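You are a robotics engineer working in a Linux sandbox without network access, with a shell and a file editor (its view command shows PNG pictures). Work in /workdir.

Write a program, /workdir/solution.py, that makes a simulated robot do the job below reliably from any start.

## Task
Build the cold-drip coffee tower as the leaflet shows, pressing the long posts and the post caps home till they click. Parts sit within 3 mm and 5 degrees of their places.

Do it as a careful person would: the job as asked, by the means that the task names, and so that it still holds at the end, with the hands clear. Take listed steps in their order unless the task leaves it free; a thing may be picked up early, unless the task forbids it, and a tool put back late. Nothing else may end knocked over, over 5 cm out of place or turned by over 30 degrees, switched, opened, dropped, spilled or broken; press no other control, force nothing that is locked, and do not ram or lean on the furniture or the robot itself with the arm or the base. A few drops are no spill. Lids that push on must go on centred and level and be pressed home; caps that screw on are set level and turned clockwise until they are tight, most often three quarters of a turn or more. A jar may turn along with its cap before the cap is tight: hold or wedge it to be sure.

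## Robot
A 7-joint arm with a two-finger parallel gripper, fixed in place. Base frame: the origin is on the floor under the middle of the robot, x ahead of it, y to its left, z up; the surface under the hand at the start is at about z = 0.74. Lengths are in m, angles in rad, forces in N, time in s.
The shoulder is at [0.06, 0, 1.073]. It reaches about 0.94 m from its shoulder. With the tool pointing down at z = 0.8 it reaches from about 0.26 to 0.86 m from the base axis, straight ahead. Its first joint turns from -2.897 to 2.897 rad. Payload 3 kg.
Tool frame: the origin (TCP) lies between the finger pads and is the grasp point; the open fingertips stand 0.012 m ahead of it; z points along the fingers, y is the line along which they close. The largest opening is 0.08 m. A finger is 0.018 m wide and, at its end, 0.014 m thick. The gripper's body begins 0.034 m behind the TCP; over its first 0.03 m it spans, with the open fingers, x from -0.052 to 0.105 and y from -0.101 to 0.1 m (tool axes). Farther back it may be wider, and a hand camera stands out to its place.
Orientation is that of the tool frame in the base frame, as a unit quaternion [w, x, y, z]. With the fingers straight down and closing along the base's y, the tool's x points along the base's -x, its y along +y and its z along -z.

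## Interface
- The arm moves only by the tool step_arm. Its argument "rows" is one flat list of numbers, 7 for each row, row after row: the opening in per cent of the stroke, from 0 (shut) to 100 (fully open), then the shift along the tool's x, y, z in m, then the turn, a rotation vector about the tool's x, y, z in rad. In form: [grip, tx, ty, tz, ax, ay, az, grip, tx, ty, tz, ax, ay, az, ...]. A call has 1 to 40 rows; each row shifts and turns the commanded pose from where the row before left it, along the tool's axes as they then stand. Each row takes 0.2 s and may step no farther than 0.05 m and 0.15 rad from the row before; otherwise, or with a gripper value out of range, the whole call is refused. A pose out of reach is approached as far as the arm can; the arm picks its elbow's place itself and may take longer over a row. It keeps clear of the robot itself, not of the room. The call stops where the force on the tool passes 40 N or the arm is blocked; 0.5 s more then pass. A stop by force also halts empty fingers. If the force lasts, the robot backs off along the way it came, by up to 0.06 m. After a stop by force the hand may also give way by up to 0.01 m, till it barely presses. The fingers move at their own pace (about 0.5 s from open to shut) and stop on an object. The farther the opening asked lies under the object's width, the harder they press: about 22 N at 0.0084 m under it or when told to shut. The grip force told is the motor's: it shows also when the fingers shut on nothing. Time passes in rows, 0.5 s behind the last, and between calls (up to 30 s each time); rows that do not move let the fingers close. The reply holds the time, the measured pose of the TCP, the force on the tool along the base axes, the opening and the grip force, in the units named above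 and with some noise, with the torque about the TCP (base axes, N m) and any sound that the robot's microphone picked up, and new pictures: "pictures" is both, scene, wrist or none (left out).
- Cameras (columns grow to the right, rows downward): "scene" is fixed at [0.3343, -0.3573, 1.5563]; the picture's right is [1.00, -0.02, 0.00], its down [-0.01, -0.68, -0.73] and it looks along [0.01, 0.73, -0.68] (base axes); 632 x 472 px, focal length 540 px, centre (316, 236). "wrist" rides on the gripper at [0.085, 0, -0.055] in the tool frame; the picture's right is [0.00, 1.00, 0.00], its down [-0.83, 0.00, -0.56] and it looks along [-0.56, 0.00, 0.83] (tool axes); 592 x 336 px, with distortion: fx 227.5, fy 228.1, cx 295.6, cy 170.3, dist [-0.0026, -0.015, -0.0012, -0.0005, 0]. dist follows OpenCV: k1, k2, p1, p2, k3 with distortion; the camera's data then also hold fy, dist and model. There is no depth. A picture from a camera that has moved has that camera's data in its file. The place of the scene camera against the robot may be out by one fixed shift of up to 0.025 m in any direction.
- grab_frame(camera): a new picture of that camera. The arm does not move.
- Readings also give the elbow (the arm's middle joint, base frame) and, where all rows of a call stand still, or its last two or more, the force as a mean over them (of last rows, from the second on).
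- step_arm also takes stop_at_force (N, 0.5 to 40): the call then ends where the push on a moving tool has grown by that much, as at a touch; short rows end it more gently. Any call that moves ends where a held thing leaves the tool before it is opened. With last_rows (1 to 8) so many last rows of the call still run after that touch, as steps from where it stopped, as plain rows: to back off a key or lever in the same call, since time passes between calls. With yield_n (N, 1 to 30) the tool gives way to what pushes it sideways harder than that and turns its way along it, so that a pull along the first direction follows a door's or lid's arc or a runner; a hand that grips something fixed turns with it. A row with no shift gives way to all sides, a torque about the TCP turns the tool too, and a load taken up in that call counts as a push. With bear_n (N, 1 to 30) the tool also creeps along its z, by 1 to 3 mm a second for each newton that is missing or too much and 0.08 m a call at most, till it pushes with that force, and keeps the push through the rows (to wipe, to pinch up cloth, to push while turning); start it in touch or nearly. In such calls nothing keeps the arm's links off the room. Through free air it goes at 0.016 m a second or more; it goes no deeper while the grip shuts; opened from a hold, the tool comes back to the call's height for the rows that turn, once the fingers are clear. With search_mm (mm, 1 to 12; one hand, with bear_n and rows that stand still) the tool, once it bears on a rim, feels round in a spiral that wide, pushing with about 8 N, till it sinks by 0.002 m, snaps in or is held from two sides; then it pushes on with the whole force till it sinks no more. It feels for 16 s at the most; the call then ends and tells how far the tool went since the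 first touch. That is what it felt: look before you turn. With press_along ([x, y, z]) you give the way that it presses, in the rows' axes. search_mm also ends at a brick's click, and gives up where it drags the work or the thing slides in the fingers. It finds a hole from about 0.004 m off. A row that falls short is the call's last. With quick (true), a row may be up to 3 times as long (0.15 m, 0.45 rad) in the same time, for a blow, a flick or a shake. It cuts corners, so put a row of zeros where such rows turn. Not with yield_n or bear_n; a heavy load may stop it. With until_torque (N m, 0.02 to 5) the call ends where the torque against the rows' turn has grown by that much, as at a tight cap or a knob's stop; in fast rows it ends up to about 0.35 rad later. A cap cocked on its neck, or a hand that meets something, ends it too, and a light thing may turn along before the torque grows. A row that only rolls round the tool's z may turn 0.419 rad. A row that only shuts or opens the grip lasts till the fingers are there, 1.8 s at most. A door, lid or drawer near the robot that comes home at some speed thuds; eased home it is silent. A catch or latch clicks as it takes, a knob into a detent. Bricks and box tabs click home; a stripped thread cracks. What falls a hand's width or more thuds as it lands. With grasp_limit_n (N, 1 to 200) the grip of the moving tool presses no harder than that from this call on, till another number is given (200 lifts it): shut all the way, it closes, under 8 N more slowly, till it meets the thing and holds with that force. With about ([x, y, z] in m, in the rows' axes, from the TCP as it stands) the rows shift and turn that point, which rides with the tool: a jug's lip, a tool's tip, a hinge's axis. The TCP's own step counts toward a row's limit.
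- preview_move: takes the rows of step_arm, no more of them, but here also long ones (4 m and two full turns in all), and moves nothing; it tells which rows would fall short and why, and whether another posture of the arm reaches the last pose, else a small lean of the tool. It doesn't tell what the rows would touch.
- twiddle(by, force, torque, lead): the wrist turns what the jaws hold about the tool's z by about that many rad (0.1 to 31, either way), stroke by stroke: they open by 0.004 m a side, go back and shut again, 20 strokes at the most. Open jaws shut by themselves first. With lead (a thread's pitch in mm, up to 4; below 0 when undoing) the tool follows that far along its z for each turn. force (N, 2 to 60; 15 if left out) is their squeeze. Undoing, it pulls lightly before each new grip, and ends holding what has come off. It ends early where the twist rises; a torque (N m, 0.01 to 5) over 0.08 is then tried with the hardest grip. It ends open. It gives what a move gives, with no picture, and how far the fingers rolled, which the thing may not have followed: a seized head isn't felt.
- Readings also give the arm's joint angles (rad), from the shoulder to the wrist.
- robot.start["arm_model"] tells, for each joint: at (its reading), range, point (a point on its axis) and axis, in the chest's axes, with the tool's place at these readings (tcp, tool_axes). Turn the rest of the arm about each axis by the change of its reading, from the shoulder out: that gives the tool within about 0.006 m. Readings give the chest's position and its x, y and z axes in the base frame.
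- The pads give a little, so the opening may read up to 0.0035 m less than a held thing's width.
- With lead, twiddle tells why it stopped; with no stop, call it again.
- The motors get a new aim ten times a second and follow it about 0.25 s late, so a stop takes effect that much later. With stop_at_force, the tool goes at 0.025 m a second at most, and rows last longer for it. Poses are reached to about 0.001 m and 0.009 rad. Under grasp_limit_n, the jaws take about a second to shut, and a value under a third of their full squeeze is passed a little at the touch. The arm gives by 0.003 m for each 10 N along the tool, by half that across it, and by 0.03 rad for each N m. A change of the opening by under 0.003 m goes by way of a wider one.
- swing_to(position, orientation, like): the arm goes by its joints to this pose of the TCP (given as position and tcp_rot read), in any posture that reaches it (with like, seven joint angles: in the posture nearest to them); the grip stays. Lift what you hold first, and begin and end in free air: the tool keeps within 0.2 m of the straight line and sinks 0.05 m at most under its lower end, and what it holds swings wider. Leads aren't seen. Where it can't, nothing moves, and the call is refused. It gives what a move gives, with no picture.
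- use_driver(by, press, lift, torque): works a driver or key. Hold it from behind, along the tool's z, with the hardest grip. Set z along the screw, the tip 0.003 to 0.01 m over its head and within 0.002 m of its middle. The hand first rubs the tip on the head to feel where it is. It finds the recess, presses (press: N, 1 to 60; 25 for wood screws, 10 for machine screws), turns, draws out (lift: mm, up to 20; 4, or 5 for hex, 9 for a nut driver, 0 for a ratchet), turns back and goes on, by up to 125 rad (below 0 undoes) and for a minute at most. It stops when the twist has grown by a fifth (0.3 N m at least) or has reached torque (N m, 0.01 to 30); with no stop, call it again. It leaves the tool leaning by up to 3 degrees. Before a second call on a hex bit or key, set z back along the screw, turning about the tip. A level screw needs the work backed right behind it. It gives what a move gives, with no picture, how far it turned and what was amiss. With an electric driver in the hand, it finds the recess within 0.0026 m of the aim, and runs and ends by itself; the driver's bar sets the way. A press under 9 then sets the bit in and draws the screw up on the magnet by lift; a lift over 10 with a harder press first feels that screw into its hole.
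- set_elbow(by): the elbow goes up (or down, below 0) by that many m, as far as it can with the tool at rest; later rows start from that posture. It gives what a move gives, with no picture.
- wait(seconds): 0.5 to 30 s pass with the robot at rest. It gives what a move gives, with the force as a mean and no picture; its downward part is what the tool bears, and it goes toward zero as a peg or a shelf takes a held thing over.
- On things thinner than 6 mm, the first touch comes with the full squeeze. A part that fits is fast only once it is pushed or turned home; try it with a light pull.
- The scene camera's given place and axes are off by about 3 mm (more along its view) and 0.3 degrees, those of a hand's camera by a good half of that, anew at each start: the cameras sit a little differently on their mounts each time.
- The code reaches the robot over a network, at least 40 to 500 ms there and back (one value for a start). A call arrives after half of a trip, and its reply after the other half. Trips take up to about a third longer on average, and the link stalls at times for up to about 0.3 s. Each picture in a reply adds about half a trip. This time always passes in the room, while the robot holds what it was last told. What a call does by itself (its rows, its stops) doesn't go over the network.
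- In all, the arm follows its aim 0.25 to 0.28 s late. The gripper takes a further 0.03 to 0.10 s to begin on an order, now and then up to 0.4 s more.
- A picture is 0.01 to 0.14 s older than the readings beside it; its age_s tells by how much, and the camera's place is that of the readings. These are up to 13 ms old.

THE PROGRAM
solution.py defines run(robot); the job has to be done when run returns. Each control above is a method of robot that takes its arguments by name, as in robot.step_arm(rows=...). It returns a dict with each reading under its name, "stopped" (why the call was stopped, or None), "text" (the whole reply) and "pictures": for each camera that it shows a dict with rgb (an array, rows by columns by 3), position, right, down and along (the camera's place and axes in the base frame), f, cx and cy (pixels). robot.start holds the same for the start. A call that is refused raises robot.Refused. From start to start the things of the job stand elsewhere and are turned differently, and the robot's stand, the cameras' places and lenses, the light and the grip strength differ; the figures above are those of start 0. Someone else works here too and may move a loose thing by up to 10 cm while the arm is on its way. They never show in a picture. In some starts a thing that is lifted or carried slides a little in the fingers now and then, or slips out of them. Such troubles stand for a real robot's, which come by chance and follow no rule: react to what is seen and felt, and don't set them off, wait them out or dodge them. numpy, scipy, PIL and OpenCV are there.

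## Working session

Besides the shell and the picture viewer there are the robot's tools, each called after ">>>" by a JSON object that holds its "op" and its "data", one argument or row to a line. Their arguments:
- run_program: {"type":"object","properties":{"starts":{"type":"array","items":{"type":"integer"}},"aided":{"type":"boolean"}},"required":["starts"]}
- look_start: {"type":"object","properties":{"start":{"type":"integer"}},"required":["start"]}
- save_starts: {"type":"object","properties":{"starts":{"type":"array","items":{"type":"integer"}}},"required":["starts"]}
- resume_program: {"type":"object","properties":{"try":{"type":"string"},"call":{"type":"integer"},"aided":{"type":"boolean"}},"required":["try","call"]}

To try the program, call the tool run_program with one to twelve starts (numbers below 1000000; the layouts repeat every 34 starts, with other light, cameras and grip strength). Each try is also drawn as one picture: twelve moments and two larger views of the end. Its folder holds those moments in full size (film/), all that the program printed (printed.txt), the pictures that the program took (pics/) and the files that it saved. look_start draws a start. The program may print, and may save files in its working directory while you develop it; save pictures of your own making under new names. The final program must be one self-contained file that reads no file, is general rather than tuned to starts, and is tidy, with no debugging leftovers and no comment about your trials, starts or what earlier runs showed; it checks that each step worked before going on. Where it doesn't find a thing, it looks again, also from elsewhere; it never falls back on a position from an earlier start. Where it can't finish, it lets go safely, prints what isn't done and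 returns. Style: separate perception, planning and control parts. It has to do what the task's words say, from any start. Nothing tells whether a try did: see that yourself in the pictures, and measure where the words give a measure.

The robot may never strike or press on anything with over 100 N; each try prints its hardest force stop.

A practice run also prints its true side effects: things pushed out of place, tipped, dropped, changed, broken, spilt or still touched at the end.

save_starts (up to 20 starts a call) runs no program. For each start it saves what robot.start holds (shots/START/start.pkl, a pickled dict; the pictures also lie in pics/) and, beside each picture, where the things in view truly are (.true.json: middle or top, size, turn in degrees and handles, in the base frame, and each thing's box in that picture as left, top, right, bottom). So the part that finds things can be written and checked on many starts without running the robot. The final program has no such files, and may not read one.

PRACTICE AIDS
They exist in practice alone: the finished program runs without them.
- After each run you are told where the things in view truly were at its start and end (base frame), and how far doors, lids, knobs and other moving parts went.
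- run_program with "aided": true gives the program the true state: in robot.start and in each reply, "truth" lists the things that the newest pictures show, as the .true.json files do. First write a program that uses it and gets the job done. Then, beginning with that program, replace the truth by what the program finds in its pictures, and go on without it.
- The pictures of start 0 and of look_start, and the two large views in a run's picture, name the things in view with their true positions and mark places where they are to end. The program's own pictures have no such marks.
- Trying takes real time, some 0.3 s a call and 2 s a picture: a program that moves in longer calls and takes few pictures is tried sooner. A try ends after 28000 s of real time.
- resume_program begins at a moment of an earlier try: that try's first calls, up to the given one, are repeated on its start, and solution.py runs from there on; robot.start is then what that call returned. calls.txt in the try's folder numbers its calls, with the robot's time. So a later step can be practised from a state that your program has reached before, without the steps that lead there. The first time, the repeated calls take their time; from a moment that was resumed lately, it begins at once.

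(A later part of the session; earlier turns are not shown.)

```bash
cd /workdir; cat src/g_arm.py; sed -n 1,260p src/h_job.py
```

```text
# ============================================================== control

class Trouble(Exception):
    """A step did not work. place is where to look for the cause, if not under the hand."""

    def __init__(self, message, place=None):
        super().__init__(message)
        self.place = place


class Dropped(Trouble):
    """The part has left the fingers."""


class Lost(Exception):
    """A part that the job needs cannot be found."""


class Arm:
    """Moves the tool, and keeps track of what it was told and of what it felt and heard."""

    def __init__(self, robot):
        self.robot = robot
        self.clicks = 0     # joints heard to click home, less those heard to come loose
        self.note(robot.start)
        self.aim = self.tool
        self.jaws = STROKE

    def note(self, reply):
        self.reply = reply
        w, x, y, z = reply['tcp_rot']
        self.tool = Pose(reply['position'], Rotation.from_quat([x, y, z, w]).as_matrix())
        self.force = np.array(reply.get('mean force', reply['contact_force']))
        self.opening = reply['grip_width']
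        for line in reply['text'].splitlines():
            if line.startswith('heard:'):
                self.clicks += line.count('snap') - line.count('pop')

    def rows(self, poses):
        rows = []
        for last, pose in zip([self.aim] + poses, poses):
            step = last.inverse() @ pose
            rows += [100 * self.jaws / STROKE, *step.p, *turn_of(step.R)]
        return [float(number) for number in rows]

    def can_follow(self, poses):
        """Whether the arm's joints would let the tool go through the poses."""
        picked = np.unique(np.linspace(0, len(poses) - 1, 38).round().astype(int))
        try:
            return 'row' not in self.robot.preview_move(rows=self.rows([poses[i] for i in picked])).get('would fall short', '')
        except self.robot.Refused:
            return False

    def send(self, poses, **options):
        """One call with a row for each pose. Tells whether it ended at a touch that was asked for."""
        try:
            self.note(self.robot.step_arm(rows=self.rows(poses), **options))
        except self.robot.Refused as refusal:
            raise Trouble(f'the arm refused a move ({refusal})') from refusal
        began, self.aim = self.aim, poses[-1]
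        stopped = self.reply['stopped']
        if stopped and 'as was asked' in self.reply['text']:
            way = unit(self.aim.p - began.p)
            self.aim = Pose(began.p + way * (way @ (self.tool.p - began.p)), began.R)
            return True
        if stopped or 'out of reach' in self.reply['text']:
            self.aim = self.tool
            if 'left the tool' in self.reply['text']:
                raise Dropped('the part slipped out of the fingers')
            raise Trouble(f'the arm was stopped ({stopped or "out of reach"})')
        return False

    def steps(self, poses, stride):
        steps = []
        for last, pose in zip([self.aim] + poses, poses):
            count = int(max(norm(pose.p - last.p) / stride, norm(turn_of(last.R.T @ pose.R)) / 0.14)) + 1
            steps += [between(last, pose, (k + 1) / count) for k in range(count)]
        return steps

    def move(self, *poses, stride=0.04, rest=0, **options):
        """Goes through the poses in free air."""
        steps = self.steps(list(poses), stride) + [poses[-1]] * rest
        while len(steps) > 40:
            self.send(steps[:30])
            self.raise_elbow()
            steps = steps[30:]
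        self.send(steps, **options)

    def raise_elbow(self):
        """Turns of the wrist make the elbow swing aside and down. This brings it back to where the plans take it to be."""
        if self.reply['elbow'][2] < arm_joints(self.tool)[1][2] - 6 * MM:
            self.note(self.robot.set_elbow(by=0.3))

    @property
    def twisted(self):
        angles = self.reply['joint angles']
        return abs(angles[2]) > 1.2 or abs(angles[4]) > 2.0

    def swing_to(self, pose):
        """Swings the arm by its joints to a pose, in the posture in which all its hinges are level."""
        x, y, z, w = Rotation.from_matrix(pose.R).as_quat().tolist()
        like = [azimuth(pose.p), 0.0, 0.0, 1.8, 0.0, 1.3, 0.0]
        with suppress(self.robot.Refused):
            self.note(self.robot.swing_to(position=pose.p.tolist(), orientation=[w, x, y, z], like=like))
            self.aim = self.tool

    def climb(self, height):
        """Feels its way up toward that height, a stretch at a time where the joints are at their ends."""
        for _ in range(25):
            began = self.tool.p[2]
            try:
                self.feel(max(height - began, 0) * UP, 12, stride=0.01)
                break
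            except Trouble:
                if self.tool.p[2] < began + 1 * MM:
                    break

    def feel(self, shift, force, stride=0.002):
        """Goes straight on, slowly, until the shift is made or the tool meets that force. Tells whether it did."""
        steps = self.steps([self.aim.shifted(shift)], stride) if norm(shift) > 0.5 * MM else []
        return any(self.send(steps[k:k + 40], stop_at_force=force) for k in range(0, len(steps), 40))

    def correct(self, pose, share=1.0):
        """Makes the move that the readings show to be left to a pose nearby, or a share of it."""
        self.move(Pose(self.aim.p + share * (pose.p - self.tool.p),
                       rotation(share * turn_of(pose.R @ self.tool.R.T)) @ self.aim.R), stride=0.02, rest=1)

    def sink_to(self, pose, force):
        """Goes level to over a pose nearby and feels its way down to it. Tells whether it met something."""
        down = max(self.tool.p[2] - pose.p[2], 0) * UP
        self.correct(pose.shifted(down))
        return self.feel(-down, force, stride=0.005)

    def settle_at(self, pose, tolerance):
        for share in (1.0, 0.7, 0.6, 0.5):
            left = pose.p - self.tool.p
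            if norm(left * [1, 1, 0.5]) < tolerance and norm(turn_of(pose.R @ self.tool.R.T)) < 0.008:
                break
            self.correct(pose, share)

    def set_jaws(self, opening):
        self.jaws = min(opening, STROKE)
        self.send([self.aim])

    def picture(self, *poses, stride=0.04):
        """What the hand camera shows once the tool has gone through the poses and come to rest."""
        self.move(*(poses or [self.aim]), stride=stride, rest=3 if poses else 0, pictures='wrist')
        return self.reply['pictures']['wrist']


# ============================================================== the job

LOOK_HEIGHT = 15 * MM
CLOSE_REACHES = (12, 8, 5, 3, 2, 1.5)
TOUCH, NUDGE = 3.5, 8
CLICK_FORCES, REFIT_FORCES = (14, 22, 30), (3.5, 8, 3.5, 14, 3.5, 22)
PROBES = (1, 4, 6, 8)   # how often a part is tried in its seat after each new look at it
SETBACKS = 14


class Builder:
    def __init__(self, robot):
        self.arm, self.bench = Arm(robot), Bench()
        self.scene = View(robot.start['pictures']['scene'])
        self.correction = np.zeros(6)   # of the hand camera's place
        self.held = None                # the part in the fingers, its pose in the tool's axes
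        self.way = None                 # the transfer begun last
        self.slid = 0.0                 # how far it has been seen to slide down since
        self.changed = True             # whether parts have come to new places since the last look ahead
        self.sweeps = 0                 # how often the table has been searched, each time from a little elsewhere

    # ---------------------------------------------------------- getting about

    def load(self):
        balls = fingers(self.arm.jaws if self.held is None else self.arm.opening)
        return balls if self.held is None else np.vstack([balls, carried(self.held.kind, self.held.pose)])

    def raised(self, pose, margin):
        """The pose, as much higher as it takes for the arm and its load to be clear of everything."""
        balls = np.vstack([robot_balls(pose), placed(self.load(), pose)])
        return pose.shifted(rise_needed(balls, obstacles(self.bench), margin) * UP)

    def route_to(self, goal):
        """Poses that lead to the goal, straight or else by way of a high place; None if there are none."""
        start, columns, load = self.arm.aim, obstacles(self.bench), self.load()
        high = resting_pose(azimuth(start.p + goal.p - SHOULDER))
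        for slack, stops in product((5 * MM, 11 * MM, 17 * MM), ([start, goal], [start, high, goal])):
            legs = [route(a, b, columns, load, self.held is not None, slack) for a, b in zip(stops, stops[1:])]
            if all(legs):
                return list(chain(*legs))
        return None

    def unwind(self):
        """Steep grips can leave the arm twisted or cramped. This undoes that, high over the table and with the hand empty."""
        room = headroom(self.arm.tool)
        if self.held is None and (self.arm.twisted or room < -0.02):
            highs = [resting_pose(azimuth(point)) for point in (self.arm.tool.p, *(part.pose.p for part in self.bench.tower[:1]))]
            way = next((way for way in map(self.route_to, highs) if way and self.arm.can_follow(way)), None)
            if way:
                self.arm.move(way[0], *way)
            else:
                self.arm.climb(min(highs[0].p[2], self.arm.tool.p[2] + abs(room)))
            self.arm.swing_to(resting_pose(azimuth(self.arm.tool.p)))

    def travel(self, *goals):
        """Goes up, across and down to the first of the goals that it can get to, feeling its way on the last stretch."""
        self.unwind()
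        poses = next(filter(None, map(self.route_to, goals)), None)
        if poses is None:
            raise Trouble('the arm has no clear way')
        self.arm.move(poses[0], *poses[:-1])
        self.arm.raise_elbow()
        if self.arm.feel(poses[-1].p - self.arm.aim.p, 5, stride=0.005):
            raise Trouble('the hand met something on its way down')

    def choose(self, ways):
        """The first of the transfers that the arm can make from here, or None."""
        self.unwind()
        for way in ways:
            if max(abs(way.take.pitch), abs(way.put.pitch)) < 25 * DEG:
                return way
            approach = self.route_to(way.path[0])
            if approach and self.arm.can_follow(approach + way.path):
                return way
        return None

    # ---------------------------------------------------------- looking

    def view(self, *poses):
        return View(self.arm.picture(*poses), self.arm.tool, self.arm.opening, self.correction)

    def views_from(self, poses):
        """A view from each pose, or from over it, with the empty hand. Poses that it cannot get to are left out."""
        views = []
        for pose in poses:
            self.unwind()
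            way = self.route_to(self.raised(within_reach(pose), 0.04))
            if way:
                self.arm.move(way[0])
                self.arm.jaws = 4 * MM
                views.append(self.view(*way))
                self.arm.raise_elbow()
        return views or [self.view()]

    def find_base(self):
        """Roughly where the base is: from the scene camera, or else by looking round."""
        guesses = Chart([self.scene], SHOULDER, 0.9).guesses(BASE, 1)
        ahead = azimuth(self.arm.tool.p)
        for turn in (0, -70, 70):
            if not guesses:
                views = self.views_from(survey_poses(polar(0.55, ahead + turn * DEG, TABLE))[0])
                guesses = Chart(views, SHOULDER, 0.9).guesses(BASE, 1)
        if not guesses:
            raise Trouble('the tower base is nowhere to be seen')
        return guesses[0][0]

    def survey(self):
        """Looks over the whole table, calibrates the hand camera on the base, and finds the parts."""
        middle = self.find_base()
        near, between_rows, far = survey_poses(middle)
        views = self.views_from(near + between_rows)
        twins = self.views_from([pose.nudged([0, shift, 0, 0, 0, 0]) for pose in far for shift in (-0.015, 0.015)])
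        views += twins[::2]
        seen = views
        for _ in range(3):
            middle = next((point for point, _ in Chart(seen, middle, 0.25).guesses(BASE, 1)), middle)
            seen = self.views_from(poses_round(middle, 0.24))
            base = with_sockets(seen, Part(BASE, standing(middle)))
            self.correction, base.pose, fit = calibrate(seen + best_views(views, base, 4), base)
            if fit.support > 0.6:
                break
        else:
            raise Trouble('the tower base could not be measured')
        for view in views + twins + seen:
            view.camera = view.given.nudged(self.correction)
        self.bench.tower = [base]
        self.bench.take_in(Chart(views + seen, middle, 0.7))
        self.bench.clutter = clutter_in(zip(twins[::2], twins[1::2]), self.bench.parts)
        self.search(views + seen)
        self.bench.clutter = clutter_in(zip(twins[::2], twins[1::2]), self.bench.parts)
        self.bench.spots = Chart(views + seen, middle, 0.7).table_points(self.bench.parts)
        self.bench.before = (views + seen, [copy(part) for part in self.bench.parts])

    def search(self, views=()):
        """Looks over the whole table, from two sides if need be, for whatever is missing."""
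        middle, views = self.bench.tower[0].pose.p, list(views)
        for turned in (np.pi, 0.0):
            if self.bench.missing():
                self.sweeps += 1
                views += self.views_from(chain(*survey_poses(middle, turned + 0.3 * np.sin(self.sweeps))))
                self.find_standing(views, middle, 0.7)
        self.find_strays(views, middle, 0.7)

    def look_closer(self, part, views):
        """The part as it shows from close by, whichever way up it is; None if it is not there."""
        others = [other for other in self.bench.parts if other is not part]
        closer = self.views_from(poses_close_to(part.middle, obstacles(self.bench, part)))
        return find_astray(closer + best_views(views, part, 2), part.kind, others, poses_near(part))

    def find_standing(self, views, middle, half):
        """Seeks the missing parts upright on the table, and makes sure that each one found has not in fact toppled."""
        for part in self.bench.take_in(Chart(views, middle, half)):
            seen = self.look_closer(part, views)
            if seen and not seen.upright:
                part.pose = seen.pose

    def find_strays(self, views, middle, half):
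        """Seeks the missing parts in any pose, and goes to have a close look at each that the views suggest."""
        for kind in self.bench.missing():
            part = self.bench.stray(views, kind, middle, half)
            part = part and self.look_closer(part, views)
            if part:
                self.bench.take_back(part)

    def review(self, place):
        """Looks round a place where something went wrong, and finds the parts that are no longer where they were."""
        bench = self.bench
        views = self.views_from(poses_round(place, 0.26))
        if norm(flat(place - bench.tower[0].pose.p)) < 0.15 and not bench.follow_tower(views):
            views += self.views_from(poses_round(bench.tower[0].pose.p, 0.4))
            if not bench.follow_tower(views):
                raise Trouble('the tower is nowhere to be seen')
        bench.check(views, place)
        self.find_standing(views, place, 0.25)
        self.find_strays(views, place, 0.25)
        self.search()
        self.changed = True

    def measure_tower(self, view):
        """Follows the tower if the view shows it to have slid a little."""
        held = [Part(self.held.kind, view.tool @ self.held.pose)] if self.held else []
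        motion, fit = locate([view], self.bench.tower, self.bench.loose + held, 2 * MM, 0.02, CLOSE_REACHES[1:])
        if fit.count > 60:
            if fit.support < 0.4:
                raise Trouble('the tower is not where it was')
            self.bench.move_tower(motion)

    def regrasp(self, grasp):
        self.slid += max(self.arm.tool(self.held.pose.p)[2] - self.arm.tool(grasp.p)[2], 0)
        self.held.pose = grasp

    def measure_grasp(self, *poses):
        view = self.view(*poses)
        self.regrasp(locate_in_hand(view, self.held.kind, self.held.pose))
        return view

    # ---------------------------------------------------------- handling

    def take(self, way):
        """Looks at the part once more from just over it, grips it and lifts it."""
        self.way, part, kind, arm = way, way.part, way.part.kind, self.arm
        tool = way.take.on(part)
        over = (columns_of([part])[:, 2].max() + LOOK_HEIGHT + way.take.depth - tool.p[2]) * UP
        arm.jaws = way.take.opening(jaw_gap(part))
        self.travel(tool.shifted(over))
        turns = kind is SHELF or not part.upright
        motion, fit = locate([self.view()], [part], self.bench.parts, 4 * MM, 0.03 * turns, CLOSE_REACHES)
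        if fit.support < 0.45:
            raise Trouble(f'the {kind.name} is not where it was')
        part.pose = motion @ part.pose
        way.take.yaw += motion.yaw
        tool = way.take.on(part)
        if arm.sink_to(tool, TOUCH):
            if arm.tool.p[2] > tool.p[2] + 4 * MM:
                raise Trouble(f'the fingers met something over the {kind.name}')
            tool = at_height(tool, arm.tool.p[2] + 1.5 * MM)
        arm.settle_at(tool, 1.0 * MM)
        arm.set_jaws(0)
        if abs(arm.opening + 1 * MM - way.take.width) > 2.2 * MM:
            arm.set_jaws(way.take.opening(jaw_gap(part)))
            raise Trouble(f'the fingers did not get hold of the {kind.name}')
        self.held = Part(kind, squared_up(kind, arm.tool.inverse() @ part.pose))
        self.bench.remove(part)
        out, self.slid = way_out(part, self.bench.tower), 0.0
        part.pose = (arm.tool @ self.held.pose if way.take.skew else part.pose).shifted(out)
        self.measure_grasp(*(arm.aim.shifted(share * LIFT * UP) for share in (0.13, 0.33, 0.6, 1)))
        if arm.feel(out, NUDGE, stride=0.005):
            raise Trouble(f'the {kind.name} is caught under the shelf')

    def holding_at(self, goal, grip):
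        """The tool's pose, near that grip, at which the held part is at the goal."""
        grasp, R = self.held.pose, hand_down(grip.yaw, grip.pitch)
        R = swing_between(R @ grasp.axis, goal.axis) @ R
        if self.held.kind is SHELF and self.way.part.upright:
            R = rotation(UP * wrap(goal.yaw - Pose(R=R @ grasp.R).yaw, 120 * DEG)) @ R
        return Pose(goal.p - R @ grasp.p, R)

    def lower_into(self, goal, grip, entry, probes, misses, beyond=4 * MM, slack=1.6 * MM):
        """Lowers the held part to the goal, or up to beyond it, and tells whether it clicked or came within slack of it.

        Where it catches on a rim, the place is added to misses, and the part is lifted and tried a little to the side.
        """
        arm, axes, clicks = self.arm, np.array([heading(grip.yaw), heading(grip.yaw + np.pi / 2)]), self.arm.clicks

        def offset():
            return (arm.tool @ self.held.pose).p - goal.p

        for _ in range(probes):
            start = self.holding_at(goal, grip).shifted((entry + 3 * MM) * UP + next_probe(misses) @ axes)
            if not arm.sink_to(start, TOUCH):
                arm.settle_at(start, 0.6 * MM)
                depth = max(beyond, self.slid * (self.slid > 2.5 * MM))
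                for force, stride in ((TOUCH, 2 * MM), (NUDGE, 1 * MM)):
                    arm.feel(-(offset()[2] + depth) * UP, force, stride)
                    if offset()[2] < 1.6 * MM or arm.clicks > clicks:
                        return True
            self.regrasp(self.held.pose.shifted(slide_in_hand(self.view(), self.held.kind, self.held.pose)))
            if offset()[2] < slack:
```

```bash
cd /workdir; sed -n 260,500p src/h_job.py; cat dev/debug.py; cat dev/drop.py; cat dev/drops.json
```

```text
            if offset()[2] < slack:
                return True
            misses.append(axes @ offset())
            arm.move(arm.aim.shifted(max(entry + 5 * MM - offset()[2], 5 * MM) * UP), stride=0.005, rest=2)
        return False

    def let_go(self):
        """Opens the fingers and draws them up off the part. Returns the part where it was left."""
        part, arm = Part(self.held.kind, self.arm.tool @ self.held.pose), self.arm
        self.held = None
        arm.set_jaws(self.way.put.opening(RELEASE_GAP))
        rise = columns_of([part])[:, 2].max() + 0.025 - arm.aim.p[2]
        higher = np.clip(headroom(arm.aim), rise, rise + 0.035)
        arm.move(arm.aim.shifted(rise * UP), arm.aim.shifted(higher * UP), stride=0.01)
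        return part

    def set_down(self, goal, grip, slot=None):
        """Puts the held part on the table, or back in its slot of the rack."""
        entry = self.held.kind.entry * MM if slot else 0.0
        self.travel(self.holding_at(goal, grip).shifted((entry + HOVER) * UP))
        self.measure_grasp()
        if not slot:
            if not self.arm.sink_to(self.holding_at(goal, grip).shifted(5 * MM * UP), TOUCH):
                self.arm.feel(-(9 * MM + self.slid) * UP, TOUCH)
        elif not self.lower_into(goal, grip, entry, sum(PROBES), []):
            raise Trouble(f'the {self.held.kind.name} does not go back into the rack')
        part = self.let_go()
        self.bench.add(Part(part.kind, goal if slot else Pose(flat(part.pose.p) + goal.p[2] * UP, goal.R), slot))

    def press(self, part, forces, clicks):
        """Presses on a part of the tower with the shut fingers, with each force in turn, until that many joints have clicked."""
        arm, tool = self.arm, pressing_pose(part, self.bench)
        if tool is not None:
            arm.jaws = 0
            self.travel(tool.shifted(8 * MM * UP))
            arm.settle_at(tool.shifted(5 * MM * UP), 1.0 * MM)
            for force in forces:
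                if arm.clicks < clicks:
                    arm.feel((tool.p[2] - arm.tool.p[2] - 14 * MM) * UP, force, stride=0.001)
            arm.move(tool.shifted(20 * MM * UP), stride=0.01)

    # ---------------------------------------------------------- the steps

    def line_up(self, step, way):
        """Brings the held part near its seat, and measures it and the tower in one view. Returns the seat and the grip."""
        hover = self.holding_at(way.goal, way.put).shifted(((step.kind.entry - step.drop) * MM + HOVER) * UP)
        self.travel(self.raised(within_reach(hover.shifted(backdrop_shift(way, hover, self.bench.tower))), 0.02), hover)
        self.measure_tower(self.measure_grasp())
        seat = min(seats(step, self.bench.tower), key=lambda pose: norm(pose.p - way.goal.p))
        grip = replace(way.put, yaw=way.put.yaw + seat.yaw - way.goal.yaw)
        hover = self.holding_at(seat, grip).shifted((step.kind.entry * MM + HOVER) * UP)
        if hover.p[2] > self.arm.tool.p[2] + 3 * MM:
            self.arm.move(self.arm.aim.shifted((hover.p[2] - self.arm.tool.p[2]) * UP))
        return seat, grip

    def fit(self, step, way):
        """Puts the held part into its seat, and looks whether it is there."""
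        misses, entry = [], (step.kind.entry - step.drop) * MM
        for probes in PROBES:
            grasp = self.held.pose
            seat, grip = self.line_up(step, way)
            if norm(grasp.p - self.held.pose.p) > 1.5 * MM:
                misses.clear()
            if self.lower_into(seat.shifted(step.drop * MM * UP), grip, entry, probes, misses,
                               beyond=0.0 if step.drop else 4 * MM, slack=entry / 4 if step.socket else 1.6 * MM):
                break
        else:
            raise Trouble(f'the {step.kind.name} does not go in')
        if step.lead:
            aim = seat.shifted((step.drop * UP + step.lead * heading(grip.yaw)) * MM)
            self.arm.settle_at(self.holding_at(aim, grip), 0.4 * MM)
        pose = standing(seat.p, self.let_go().pose.yaw)
        part, view = Part(step.kind, pose), self.view()
        motion, fit = locate([view], [part], self.bench.parts, 1.5 * MM, 0.01 * (step.kind is SHELF))
        if fit.count > 20 and (fit.support < 0.5 or norm(motion(seat.p) - seat.p) > 3 * MM):
            raise Trouble(f'the {step.kind.name} does not sit right')
        self.bench.tower.append(part)
        self.measure_tower(view)
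        part.pose = motion @ pose

    def clicks_due(self):
        return sum(step.clicks for step in LEAFLET) - sum(step.clicks for step in steps_left(self.bench.tower))

    def secure(self):
        """Presses on the pillars in turn, as long as a joint that should be home was last heard to be loose."""
        for force in REFIT_FORCES:
            for part in pillar_tops(self.bench.tower):
                if self.arm.clicks < self.clicks_due():
                    self.press(part, [force], self.clicks_due())

    def move_aside(self, ways):
        """Takes a part to a clear place, by the first of these ways that the arm can make. Tells whether there was one."""
        way = self.choose(ways)
        if way:
            self.take(way)
            self.set_down(way.goal, way.put)
            self.bench.staged.append(self.bench.loose[-1].middle)
            if not (way.part.upright and way.goal.lean < UPRIGHT):
                self.review(self.bench.loose[-1].middle)
        return way is not None

    def shove(self, part):
        """Pushes a lying part to where the hand can take it. Tells whether there was a way."""
        arm = self.arm
        for down, start, end in shoves(part, self.bench):
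            arm.jaws = 0
            approach = self.route_to(down)
            if approach and arm.can_follow([*approach, start, end]):
                self.travel(down)
                arm.settle_at(down, 1.0 * MM)
                with suppress(Trouble):
                    if not arm.feel(start.p - down.p, TOUCH, stride=0.004):
                        arm.feel(end.p - start.p, TOUCH, stride=0.004)
                for pose in (start, down):
                    arm.feel(pose.p + 3 * MM * UP - arm.aim.p, NUDGE, stride=0.004)
                self.bench.shunned.append(down)
                self.review(part.middle + (end.p - start.p) / 2)
                return True
        return False

    def make_way(self, part):
        """Moves a part to where the hand can bring it from, or else what stands in its way. Tells whether it could."""
        bench = self.bench
        if self.move_aside(chain(ways_to_stand(part, bench), ways_to_lay(part, bench))):
            return True
        return any([self.move_aside(ways_to_stand(other, bench)) for other in in_the_way(part, bench)]) or self.shove(part)

    def prepare(self):
        """Sees to one part that has fallen over or is badly placed. Tells whether there was any."""
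        bench = self.bench
        for part in [part for part in bench.loose if not part.upright]:
            in_turn = part.kind is steps_left(bench.tower)[0].kind
            by_tower = norm(flat(part.middle - bench.tower[0].pose.p)) < BASE.radius + part.kind.height / 2
            awkward = onward_cost(part, bench) > EASY if in_turn or part.kind.stands else by_tower
            if awkward and not bench.is_staged(part) and self.move_aside(ways_to_lay(part, bench)):
                return True
            if self.move_aside(ways_to_stand(part, bench)):
                return True
        return any(self.make_way(part) for part in stranded(bench) if not bench.is_staged(part))

    def advance(self, step):
        """Does the step, or what has to be done before it."""
        if self.bench.tower[-1].kind in (LONG_POST, CAP) and not step.clicks:
            self.secure()
        if self.changed and self.prepare():
            return
        self.changed = False
        wanted = [part for part in self.bench.loose if part.kind is step.kind]
        if not wanted:
            self.search()
            if not any(part.kind is step.kind for part in self.bench.loose):
                raise Lost(f'the {step.kind.name} is nowhere to be seen')
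            return
        way = self.choose(ways_to_fit(step, self.bench))
        if way is None:
            if not any(self.make_way(part) for part in wanted):
                raise Trouble(f'the hand cannot get at the {step.kind.name}', wanted[0].middle)
            return
        self.take(way)
        self.arm.clicks = min(self.arm.clicks, self.clicks_due())
        clicks = self.arm.clicks + 1
        self.fit(step, way)
        if step.clicks and self.arm.clicks < clicks:
            self.press(self.bench.tower[-1], CLICK_FORCES, clicks)

    def free_hand(self):
        """Puts back what is held, and lifts the hand clear."""
        arm = self.arm
        if self.held and arm.opening < self.way.take.width - 5 * MM:
            self.held = None
        self.unwind()
        if arm.feel(self.raised(arm.aim, HOVER).p - arm.aim.p, 12, stride=0.005) and self.held:
            self.let_go()
        if self.held:
            try:
                self.set_down(self.way.part.pose, self.way.take, self.way.part.slot)
            except Trouble as trouble:
                if self.held and not isinstance(trouble, Dropped):
                    arm.feel((TABLE + 0.016 - arm.tool.p[2]) * UP, TOUCH, stride=0.005)
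                    self.let_go()
                self.held = None

    def withdraw(self):
        """Takes the hand up and away from the tower."""
        self.travel(resting_pose(azimuth(self.bench.tower[0].pose.p if self.bench.tower else self.arm.tool.p) + 40 * DEG))

    def build(self):
        """Works through the leaflet. After a setback it looks at what has changed and goes on from there."""
        self.survey()
        place, setbacks = None, 0
        for _ in range(len(LEAFLET) + 3 * SETBACKS):
            try:
                if place is not None:
                    self.free_hand()
                    self.review(place)
                    place = None
                for step in steps_left(self.bench.tower)[:1]:
                    self.advance(step)
                if not steps_left(self.bench.tower):
                    return self.secure()
            except Trouble as trouble:
                print(f'Setback: {trouble}.')
                place = next(point for point in (place, trouble.place, self.arm.tool.p) if point is not None)
                setbacks += 1
                if isinstance(trouble, Dropped):
                    self.held = None
                else:
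                    self.bench.shunned += [self.arm.tool, *(self.way.path[:1] if self.way else ())]
                if setbacks == SETBACKS:
                    break

    def report(self):
        left = [step.kind.name for step in steps_left(self.bench.tower)]
        if left:
            print(f'Not done: these parts are not in the tower: {", ".join(left)}.')
        if self.arm.clicks < self.clicks_due():
            print('Not done: a post or a cap was not heard to click home.')
        elif not left:
            print('The tower is built.')


def run(robot):
    builder = Builder(robot)
    for stage in (builder.build, builder.free_hand, builder.withdraw):
        try:
            stage()
        except Exception as failure:
            print(f'Stopped: {failure}.')
    builder.report()


# ---- development logging
import pickle as _pk, sys as _sys, time as _time, traceback as _tb, functools as _ft
np.set_printoptions(precision=1, suppress=True, linewidth=200)
_S = dict(n=0, calls=0, depth=0, b=None, log=None)
def _log(*a): print(*a, file=_S['log'])
def _wrap(owner, name, after):
    get = (lambda: owner[name]) if isinstance(owner, dict) else (lambda: getattr(owner, name))
    f = get()
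    def g(*a, **k):
        r = f(*a, **k); after(r, *a, **k); return r
    owner.__setitem__(name, g) if isinstance(owner, dict) else setattr(owner, name, g)
def _before(owner, name, before):
    f = getattr(owner, name)
    def g(*a, **k):
        before(*a, **k); return f(*a, **k)
    setattr(owner, name, g)
def _mm(p): return (p - [0, 0, TABLE]) * 1e3
def _desc(p): return '%s %s lean %.0f to %.0f%s' % (p.kind.name, _mm(p.pose.p), p.pose.lean / DEG, np.arctan2(p.pose.axis[1], p.pose.axis[0]) / DEG, ' slot' * bool(p.slot))
def _state(b):
    P = lambda p: (p.kind.name, p.pose.p, p.pose.R, p.slot and p.slot[1:])
    return dict(tower=[P(p) for p in b.bench.tower], loose=[P(p) for p in b.bench.loose], held=b.held and P(b.held), clutter=b.bench.clutter, corr=b.correction,
                rack=b.bench.rack and (b.bench.rack.p, b.bench.rack.R), spots=b.bench.spots, slots=[(k.name, u, v) for k, u, v in b.bench.slots], clicks=b.arm.clicks)
def _view(v, b, *a):
    p = dict(b.arm.reply['pictures']['wrist']); p['png'] = cv2.imencode('.png', p.pop('rgb'))[1]
    v.n = _S['n']; _S['n'] += 1
    _pk.dump(dict(p, tcp=b.arm.tool.p, R=b.arm.tool.R, w=b.arm.opening, state=_state(b), call=_S['calls'], truth=b.arm.reply.get('truth')), open(f'v{v.n:03d}.pkl', 'wb'))
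_wrap(Builder, 'view', _view)
_note = Arm.note
def _n(self, reply):
    _note(self, reply); _S['calls'] += 1
    for l in reply['text'].splitlines():
        if l.startswith('heard:'): _log('      HEARD', l[6:], 'net', self.clicks, 'call', _S['calls'] - 1, 'F', self.force, 'z %.1f' % ((self.tool.p[2] - TABLE) * 1e3))
    if (reply['stopped'] and 'as was asked' not in reply['text'] or 'out of reach' in reply['text']) and not _S.get('elbow'): _log('      STOP call', _S['calls'] - 1, [l for l in reply['text'].splitlines() if l.split(':')[0] not in ('t', 'tcp_rot', 'torque', 'elbow', 'chest position', 'chest axes')])
Arm.note = _n
def _loc(r, views, parts, *a, **k):
    if len(views) == 1: _log(f'    v{getattr(views[0], "n", -1)} locate', parts[0].kind.name if len(parts) == 1 else f'tower{len(parts)}', r[1].x * 1e3, 'sup %.2f n %d' % (r[1].support, r[1].count))
_wrap(globals(), 'locate', _loc)
_wrap(globals(), 'fit_in_hand', lambda r, v, kind, g, sp, reaches: reaches[0] != 7 and _log(f'    v{v.n} inhand', 'firm' if sp[2] < .001 else 'loose', r[1].x * 1e3, 'foot', (r[0].p - g.p) * 1e3, 'sup %.2f n %d w %.1f' % (r[1].support, r[1].count, v.opening * 1e3)))
_wrap(globals(), 'slide_in_hand', lambda r, v, kind, g: norm(r) > 0 and _log(f'    v{v.n}', 'SLIDE' if norm(r) > .002 else 'slide', r * 1e3))
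_before(Builder, 'shove', lambda b, part: _log('  SHOVE', _desc(part)))
_wrap(globals(), 'find_astray', lambda r, views, kind, *a: _log('  ASTRAY', kind.name, 'views', [v.n for v in views], '->', r and _desc(r)))
def _corr(r, arm, pose, share=1.0): _S.setdefault('res', []).append('%.1f/%.0f' % (norm((pose.p - arm.tool.p) * [1, 1, .5]) * 1e3, norm(turn_of(pose.R @ arm.tool.R.T)) * 1e3))
_wrap(Arm, 'correct', _corr)
_wrap(Arm, 'settle_at', lambda *a: _log('    settle', *_S.pop('res', [])))
def _can(r, arm, poses): _log('    preview', r); _S['calls'] += 1
_wrap(Arm, 'can_follow', _can)
_wrap(globals(), 'calibrate', lambda r, *a: _log('calibrate', r[0] * 1e3, 'base', r[1].p * 1e3, 'sup %.2f' % r[2].support))
def _feel(r, arm, shift, force, *a, **k):
    b = _S['b']
    if r or (b.held and shift[2] < 0 and force != 5) or force > 5:
        _log('    feel %.0f mm %.1f N' % (shift[2] * 1e3, force), 'touch' if r else 'free', 'F', arm.force, 'w %.1f' % (arm.opening * 1e3), *(('foot', _mm((arm.tool @ b.held.pose).p)) if b.held else ('tip', _mm(arm.tool([0, 0, FINGERTIP])))))
_wrap(Arm, 'feel', _feel)
def _t(b, way):
    a, c = way.take.on(way.part), way.put.on(Part(way.part.kind, way.goal))
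    _log(f'TAKE {way.part.kind.name} call {_S["calls"] - 1} t {b.arm.reply["t"]:.0f} at', _mm(way.part.pose.p), 'lean %.0f pitch %.0f->%.0f turn %.0f->%.0f hold %d skew %.0f cost %.1f goal' % (way.part.pose.lean / DEG, way.take.pitch / DEG, way.put.pitch / DEG, attitude(a)[0] / DEG, attitude(c)[0] / DEG, way.take.hold.offset or way.take.hold.height, way.take.skew / DEG, way.cost), _mm(way.goal.p), 'lean %.0f' % (way.goal.lean / DEG))
_before(Builder, 'take', _t)
_wrap(Bench, 'take_in', lambda r, bench, chart, *a, **k: _log('  take_in', len(chart.views), 'views; missing', [k.name for k in bench.missing()]))
_wrap(Bench, 'check', lambda r, bench, views, place: _log('  CHECK views', [v.n for v in views], 'at', _mm(place), 'missing', [k.name for k in bench.missing()]))
_wrap(Bench, 'follow_tower', lambda r, bench, views: _log('  follow_tower', r, _mm(bench.tower[0].pose.p)))
_wrap(Bench, 'add', lambda r, bench, part: _log('  ADD', _desc(part)))
_ti = Trouble.__init__
def _tinit(self, *a):
    _ti(self, *a); _log('  TROUBLE', a[:1], 'call', _S['calls'] - 1)
Trouble.__init__ = _tinit
_before(Builder, 'press', lambda b, part, forces, clicks: _log('  PRESS', part.kind.name, _mm(part.pose(UP * part.kind.height)), forces))
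_wrap(Builder, '__init__', lambda r, b, robot: _S.update(b=b))
_run = run
def run(robot):
    _S['log'] = open('log.txt', 'w', buffering=1); t = _time.process_time()
    try: _run(robot)
    except Exception: _log(_tb.format_exc()); print('EXCEPTION')
    finally:
        b = _S['b']; _pk.dump(_state(b), open('state_end.pkl', 'wb')); _log('END cpu %.0f s, t %.0f, calls %d, tower %d, clicks %d' % (_time.process_time() - t, b.arm.reply['t'], _S['calls'], len(b.bench.tower), b.arm.clicks))
def _re(arm):
    j = arm.reply['joint angles']; d = (arm_joints(arm.tool)[1][2] - arm.reply['elbow'][2]) * 1e3
    _S['elbow'] = 1
    if d > 25 or abs(j[2]) > 1.2: _log('    elbow low %.0f' % d, np.array(j))
_before(Arm, 'raise_elbow', _re)
_wrap(Arm, 'raise_elbow', lambda *a: _S.update(elbow=0))
_wrap(Arm, 'swing_to', lambda r, arm, pose: _log('    UNTWIST', np.array(arm.reply['joint angles'])))
def _traced(name):
    f = getattr(Builder, name)
    def g(b):
        try: return f(b)
        except (Trouble, Lost): raise
        except Exception: _log(_tb.format_exc()); raise
    setattr(Builder, name, g)
for _name in ('build', 'free_hand', 'withdraw'): _traced(_name)

# ---- forced drops (development only)
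import os as _os, re as _rx, json as _js
_start = int((_rx.findall(r'start(\d+)', _os.getcwd()) or [-1])[-1])
_plan = _js.load(open('/workdir/dev/drops.json')).get(str(_start), {})
_drops, _stop, _count = [tuple(d) for d in _plan.get('drops', [])], _plan.get('stop'), {}
class _Done(Exception): pass
_take0, _travel0, _advance0 = Builder.take, Builder.travel, Builder.advance
def _take(b, way):
    _count[way.part.kind.name] = _count.get(way.part.kind.name, 0) + 1
    _take0(b, way)
def _travel(b, *goals):
    goal = next(g for g in goals if b.route_to(g) or g is goals[-1])
    hit = [d for d in _drops if b.held and d[0] == b.held.kind.name and d[1] == _count[d[0]]]
    if hit:
        _drops.remove(hit[0]); poses = b.route_to(goal); steps = b.arm.steps(poses[:-1], 0.04)
        k = max(int(hit[0][2] * len(steps)), 0)
        if k > 3: b.arm.move(*steps[:k - 3])
        rows = b.arm.rows(steps[max(k - 3, 0):k + 3])
        for i in range(7 * min(k, 2), len(rows), 7): rows[i] = min(100, (b.way.take.hold.width + 12) / .8)
        b.arm.note(b.arm.robot.step_arm(rows=rows)); b.arm.aim = b.arm.tool
        b.arm.set_jaws(0); _log('  FORCED DROP', hit[0], _mm(b.arm.tool.p))
        raise Dropped('the part slipped out of the fingers')
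    _travel0(b, *goals)
def _advance(b, step):
    if _stop and len(b.bench.tower) >= _stop: raise _Done()
    _advance0(b, step)
Builder.take, Builder.travel, Builder.advance = _take, _travel, _advance
_build0 = Builder.build
def _build(b):
    try: _build0(b)
    except _Done: pass
Builder.build = _build
SETBACKS = _plan.get('setbacks', 6)
_run1 = run
def run(robot):
    if not _plan: return print('no plan', _os.getcwd())
    _run1(robot)
_survey0, _advance1, _hid = Builder.survey, Builder.advance, []
def _survey(b):
    _survey0(b)
    if 'tangent' in _plan:
        B = b.bench; part = next(p for p in B.loose if p.kind is SHORT_POST); c = B.tower[0].pose.p
        F = imagined(B, gone=[p for p in B.loose if p.kind not in (CAP, FLASK, FLASK_LID, NEEDLE)]); F.tower = list(B.tower)
        for step in LEAFLET[:11]: F.tower.append(Part(step.kind, seats(step, F.tower)[0]))
        for a, s in product(np.arange(0, 360, 30) * DEG + azimuth(c), (1, -1)):
            t = s * heading(a + np.pi / 2); pose = pointing(c + _plan['tangent'] * MM * heading(a) + .01 * UP - .0645 * t, t); laid = Part(SHORT_POST, pose)
            if clearances(np.c_[pose(np.linspace(0, .129, 9)[:, None] * UP), [.01] * 9], obstacles(B)).min() < .004 or can_take(laid, imagined(F, come=[laid])): continue
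            way = b.choose(transfers(part, pose, B))
            if way and next(shoves(laid, imagined(F, come=[laid])), None):
                b.take(way); b.set_down(way.goal, way.put); _hid.append(B.clutter); B.clutter = np.vstack([B.clutter, columns_of([B.loose.pop()])]); _log('  TANGENT laid'); break
def _advance2(b, step):
    if _hid and len(b.bench.tower) == 12: b.bench.clutter = _hid.pop()
    _advance1(b, step)
Builder.survey, Builder.advance = _survey, _advance2
{"83":{"drops":[["glass carafe",1,0.3],["short post",1,0.5],["valve needle",1,0.3]],"setbacks":9},
 "84":{"drops":[["long post",2,0.7],["grounds cylinder",1,0.2],["short post",3,0.3]],"setbacks":9},
 "85":{"drops":[["round shelf",1,0.2],["short post",2,0.7],["water flask",1,0.15]],"setbacks":9},
 "86":{"tangent":108,"drops":[["flask lid",1,0.6]],"setbacks":9},
 "87":{"drops":[["long post",3,0.9],["short post",1,0.25],["post cap",1,0.9]],"setbacks":9},
 "88":{"tangent":106,"drops":[["valve needle",1,0.7]],"setbacks":9}}
```

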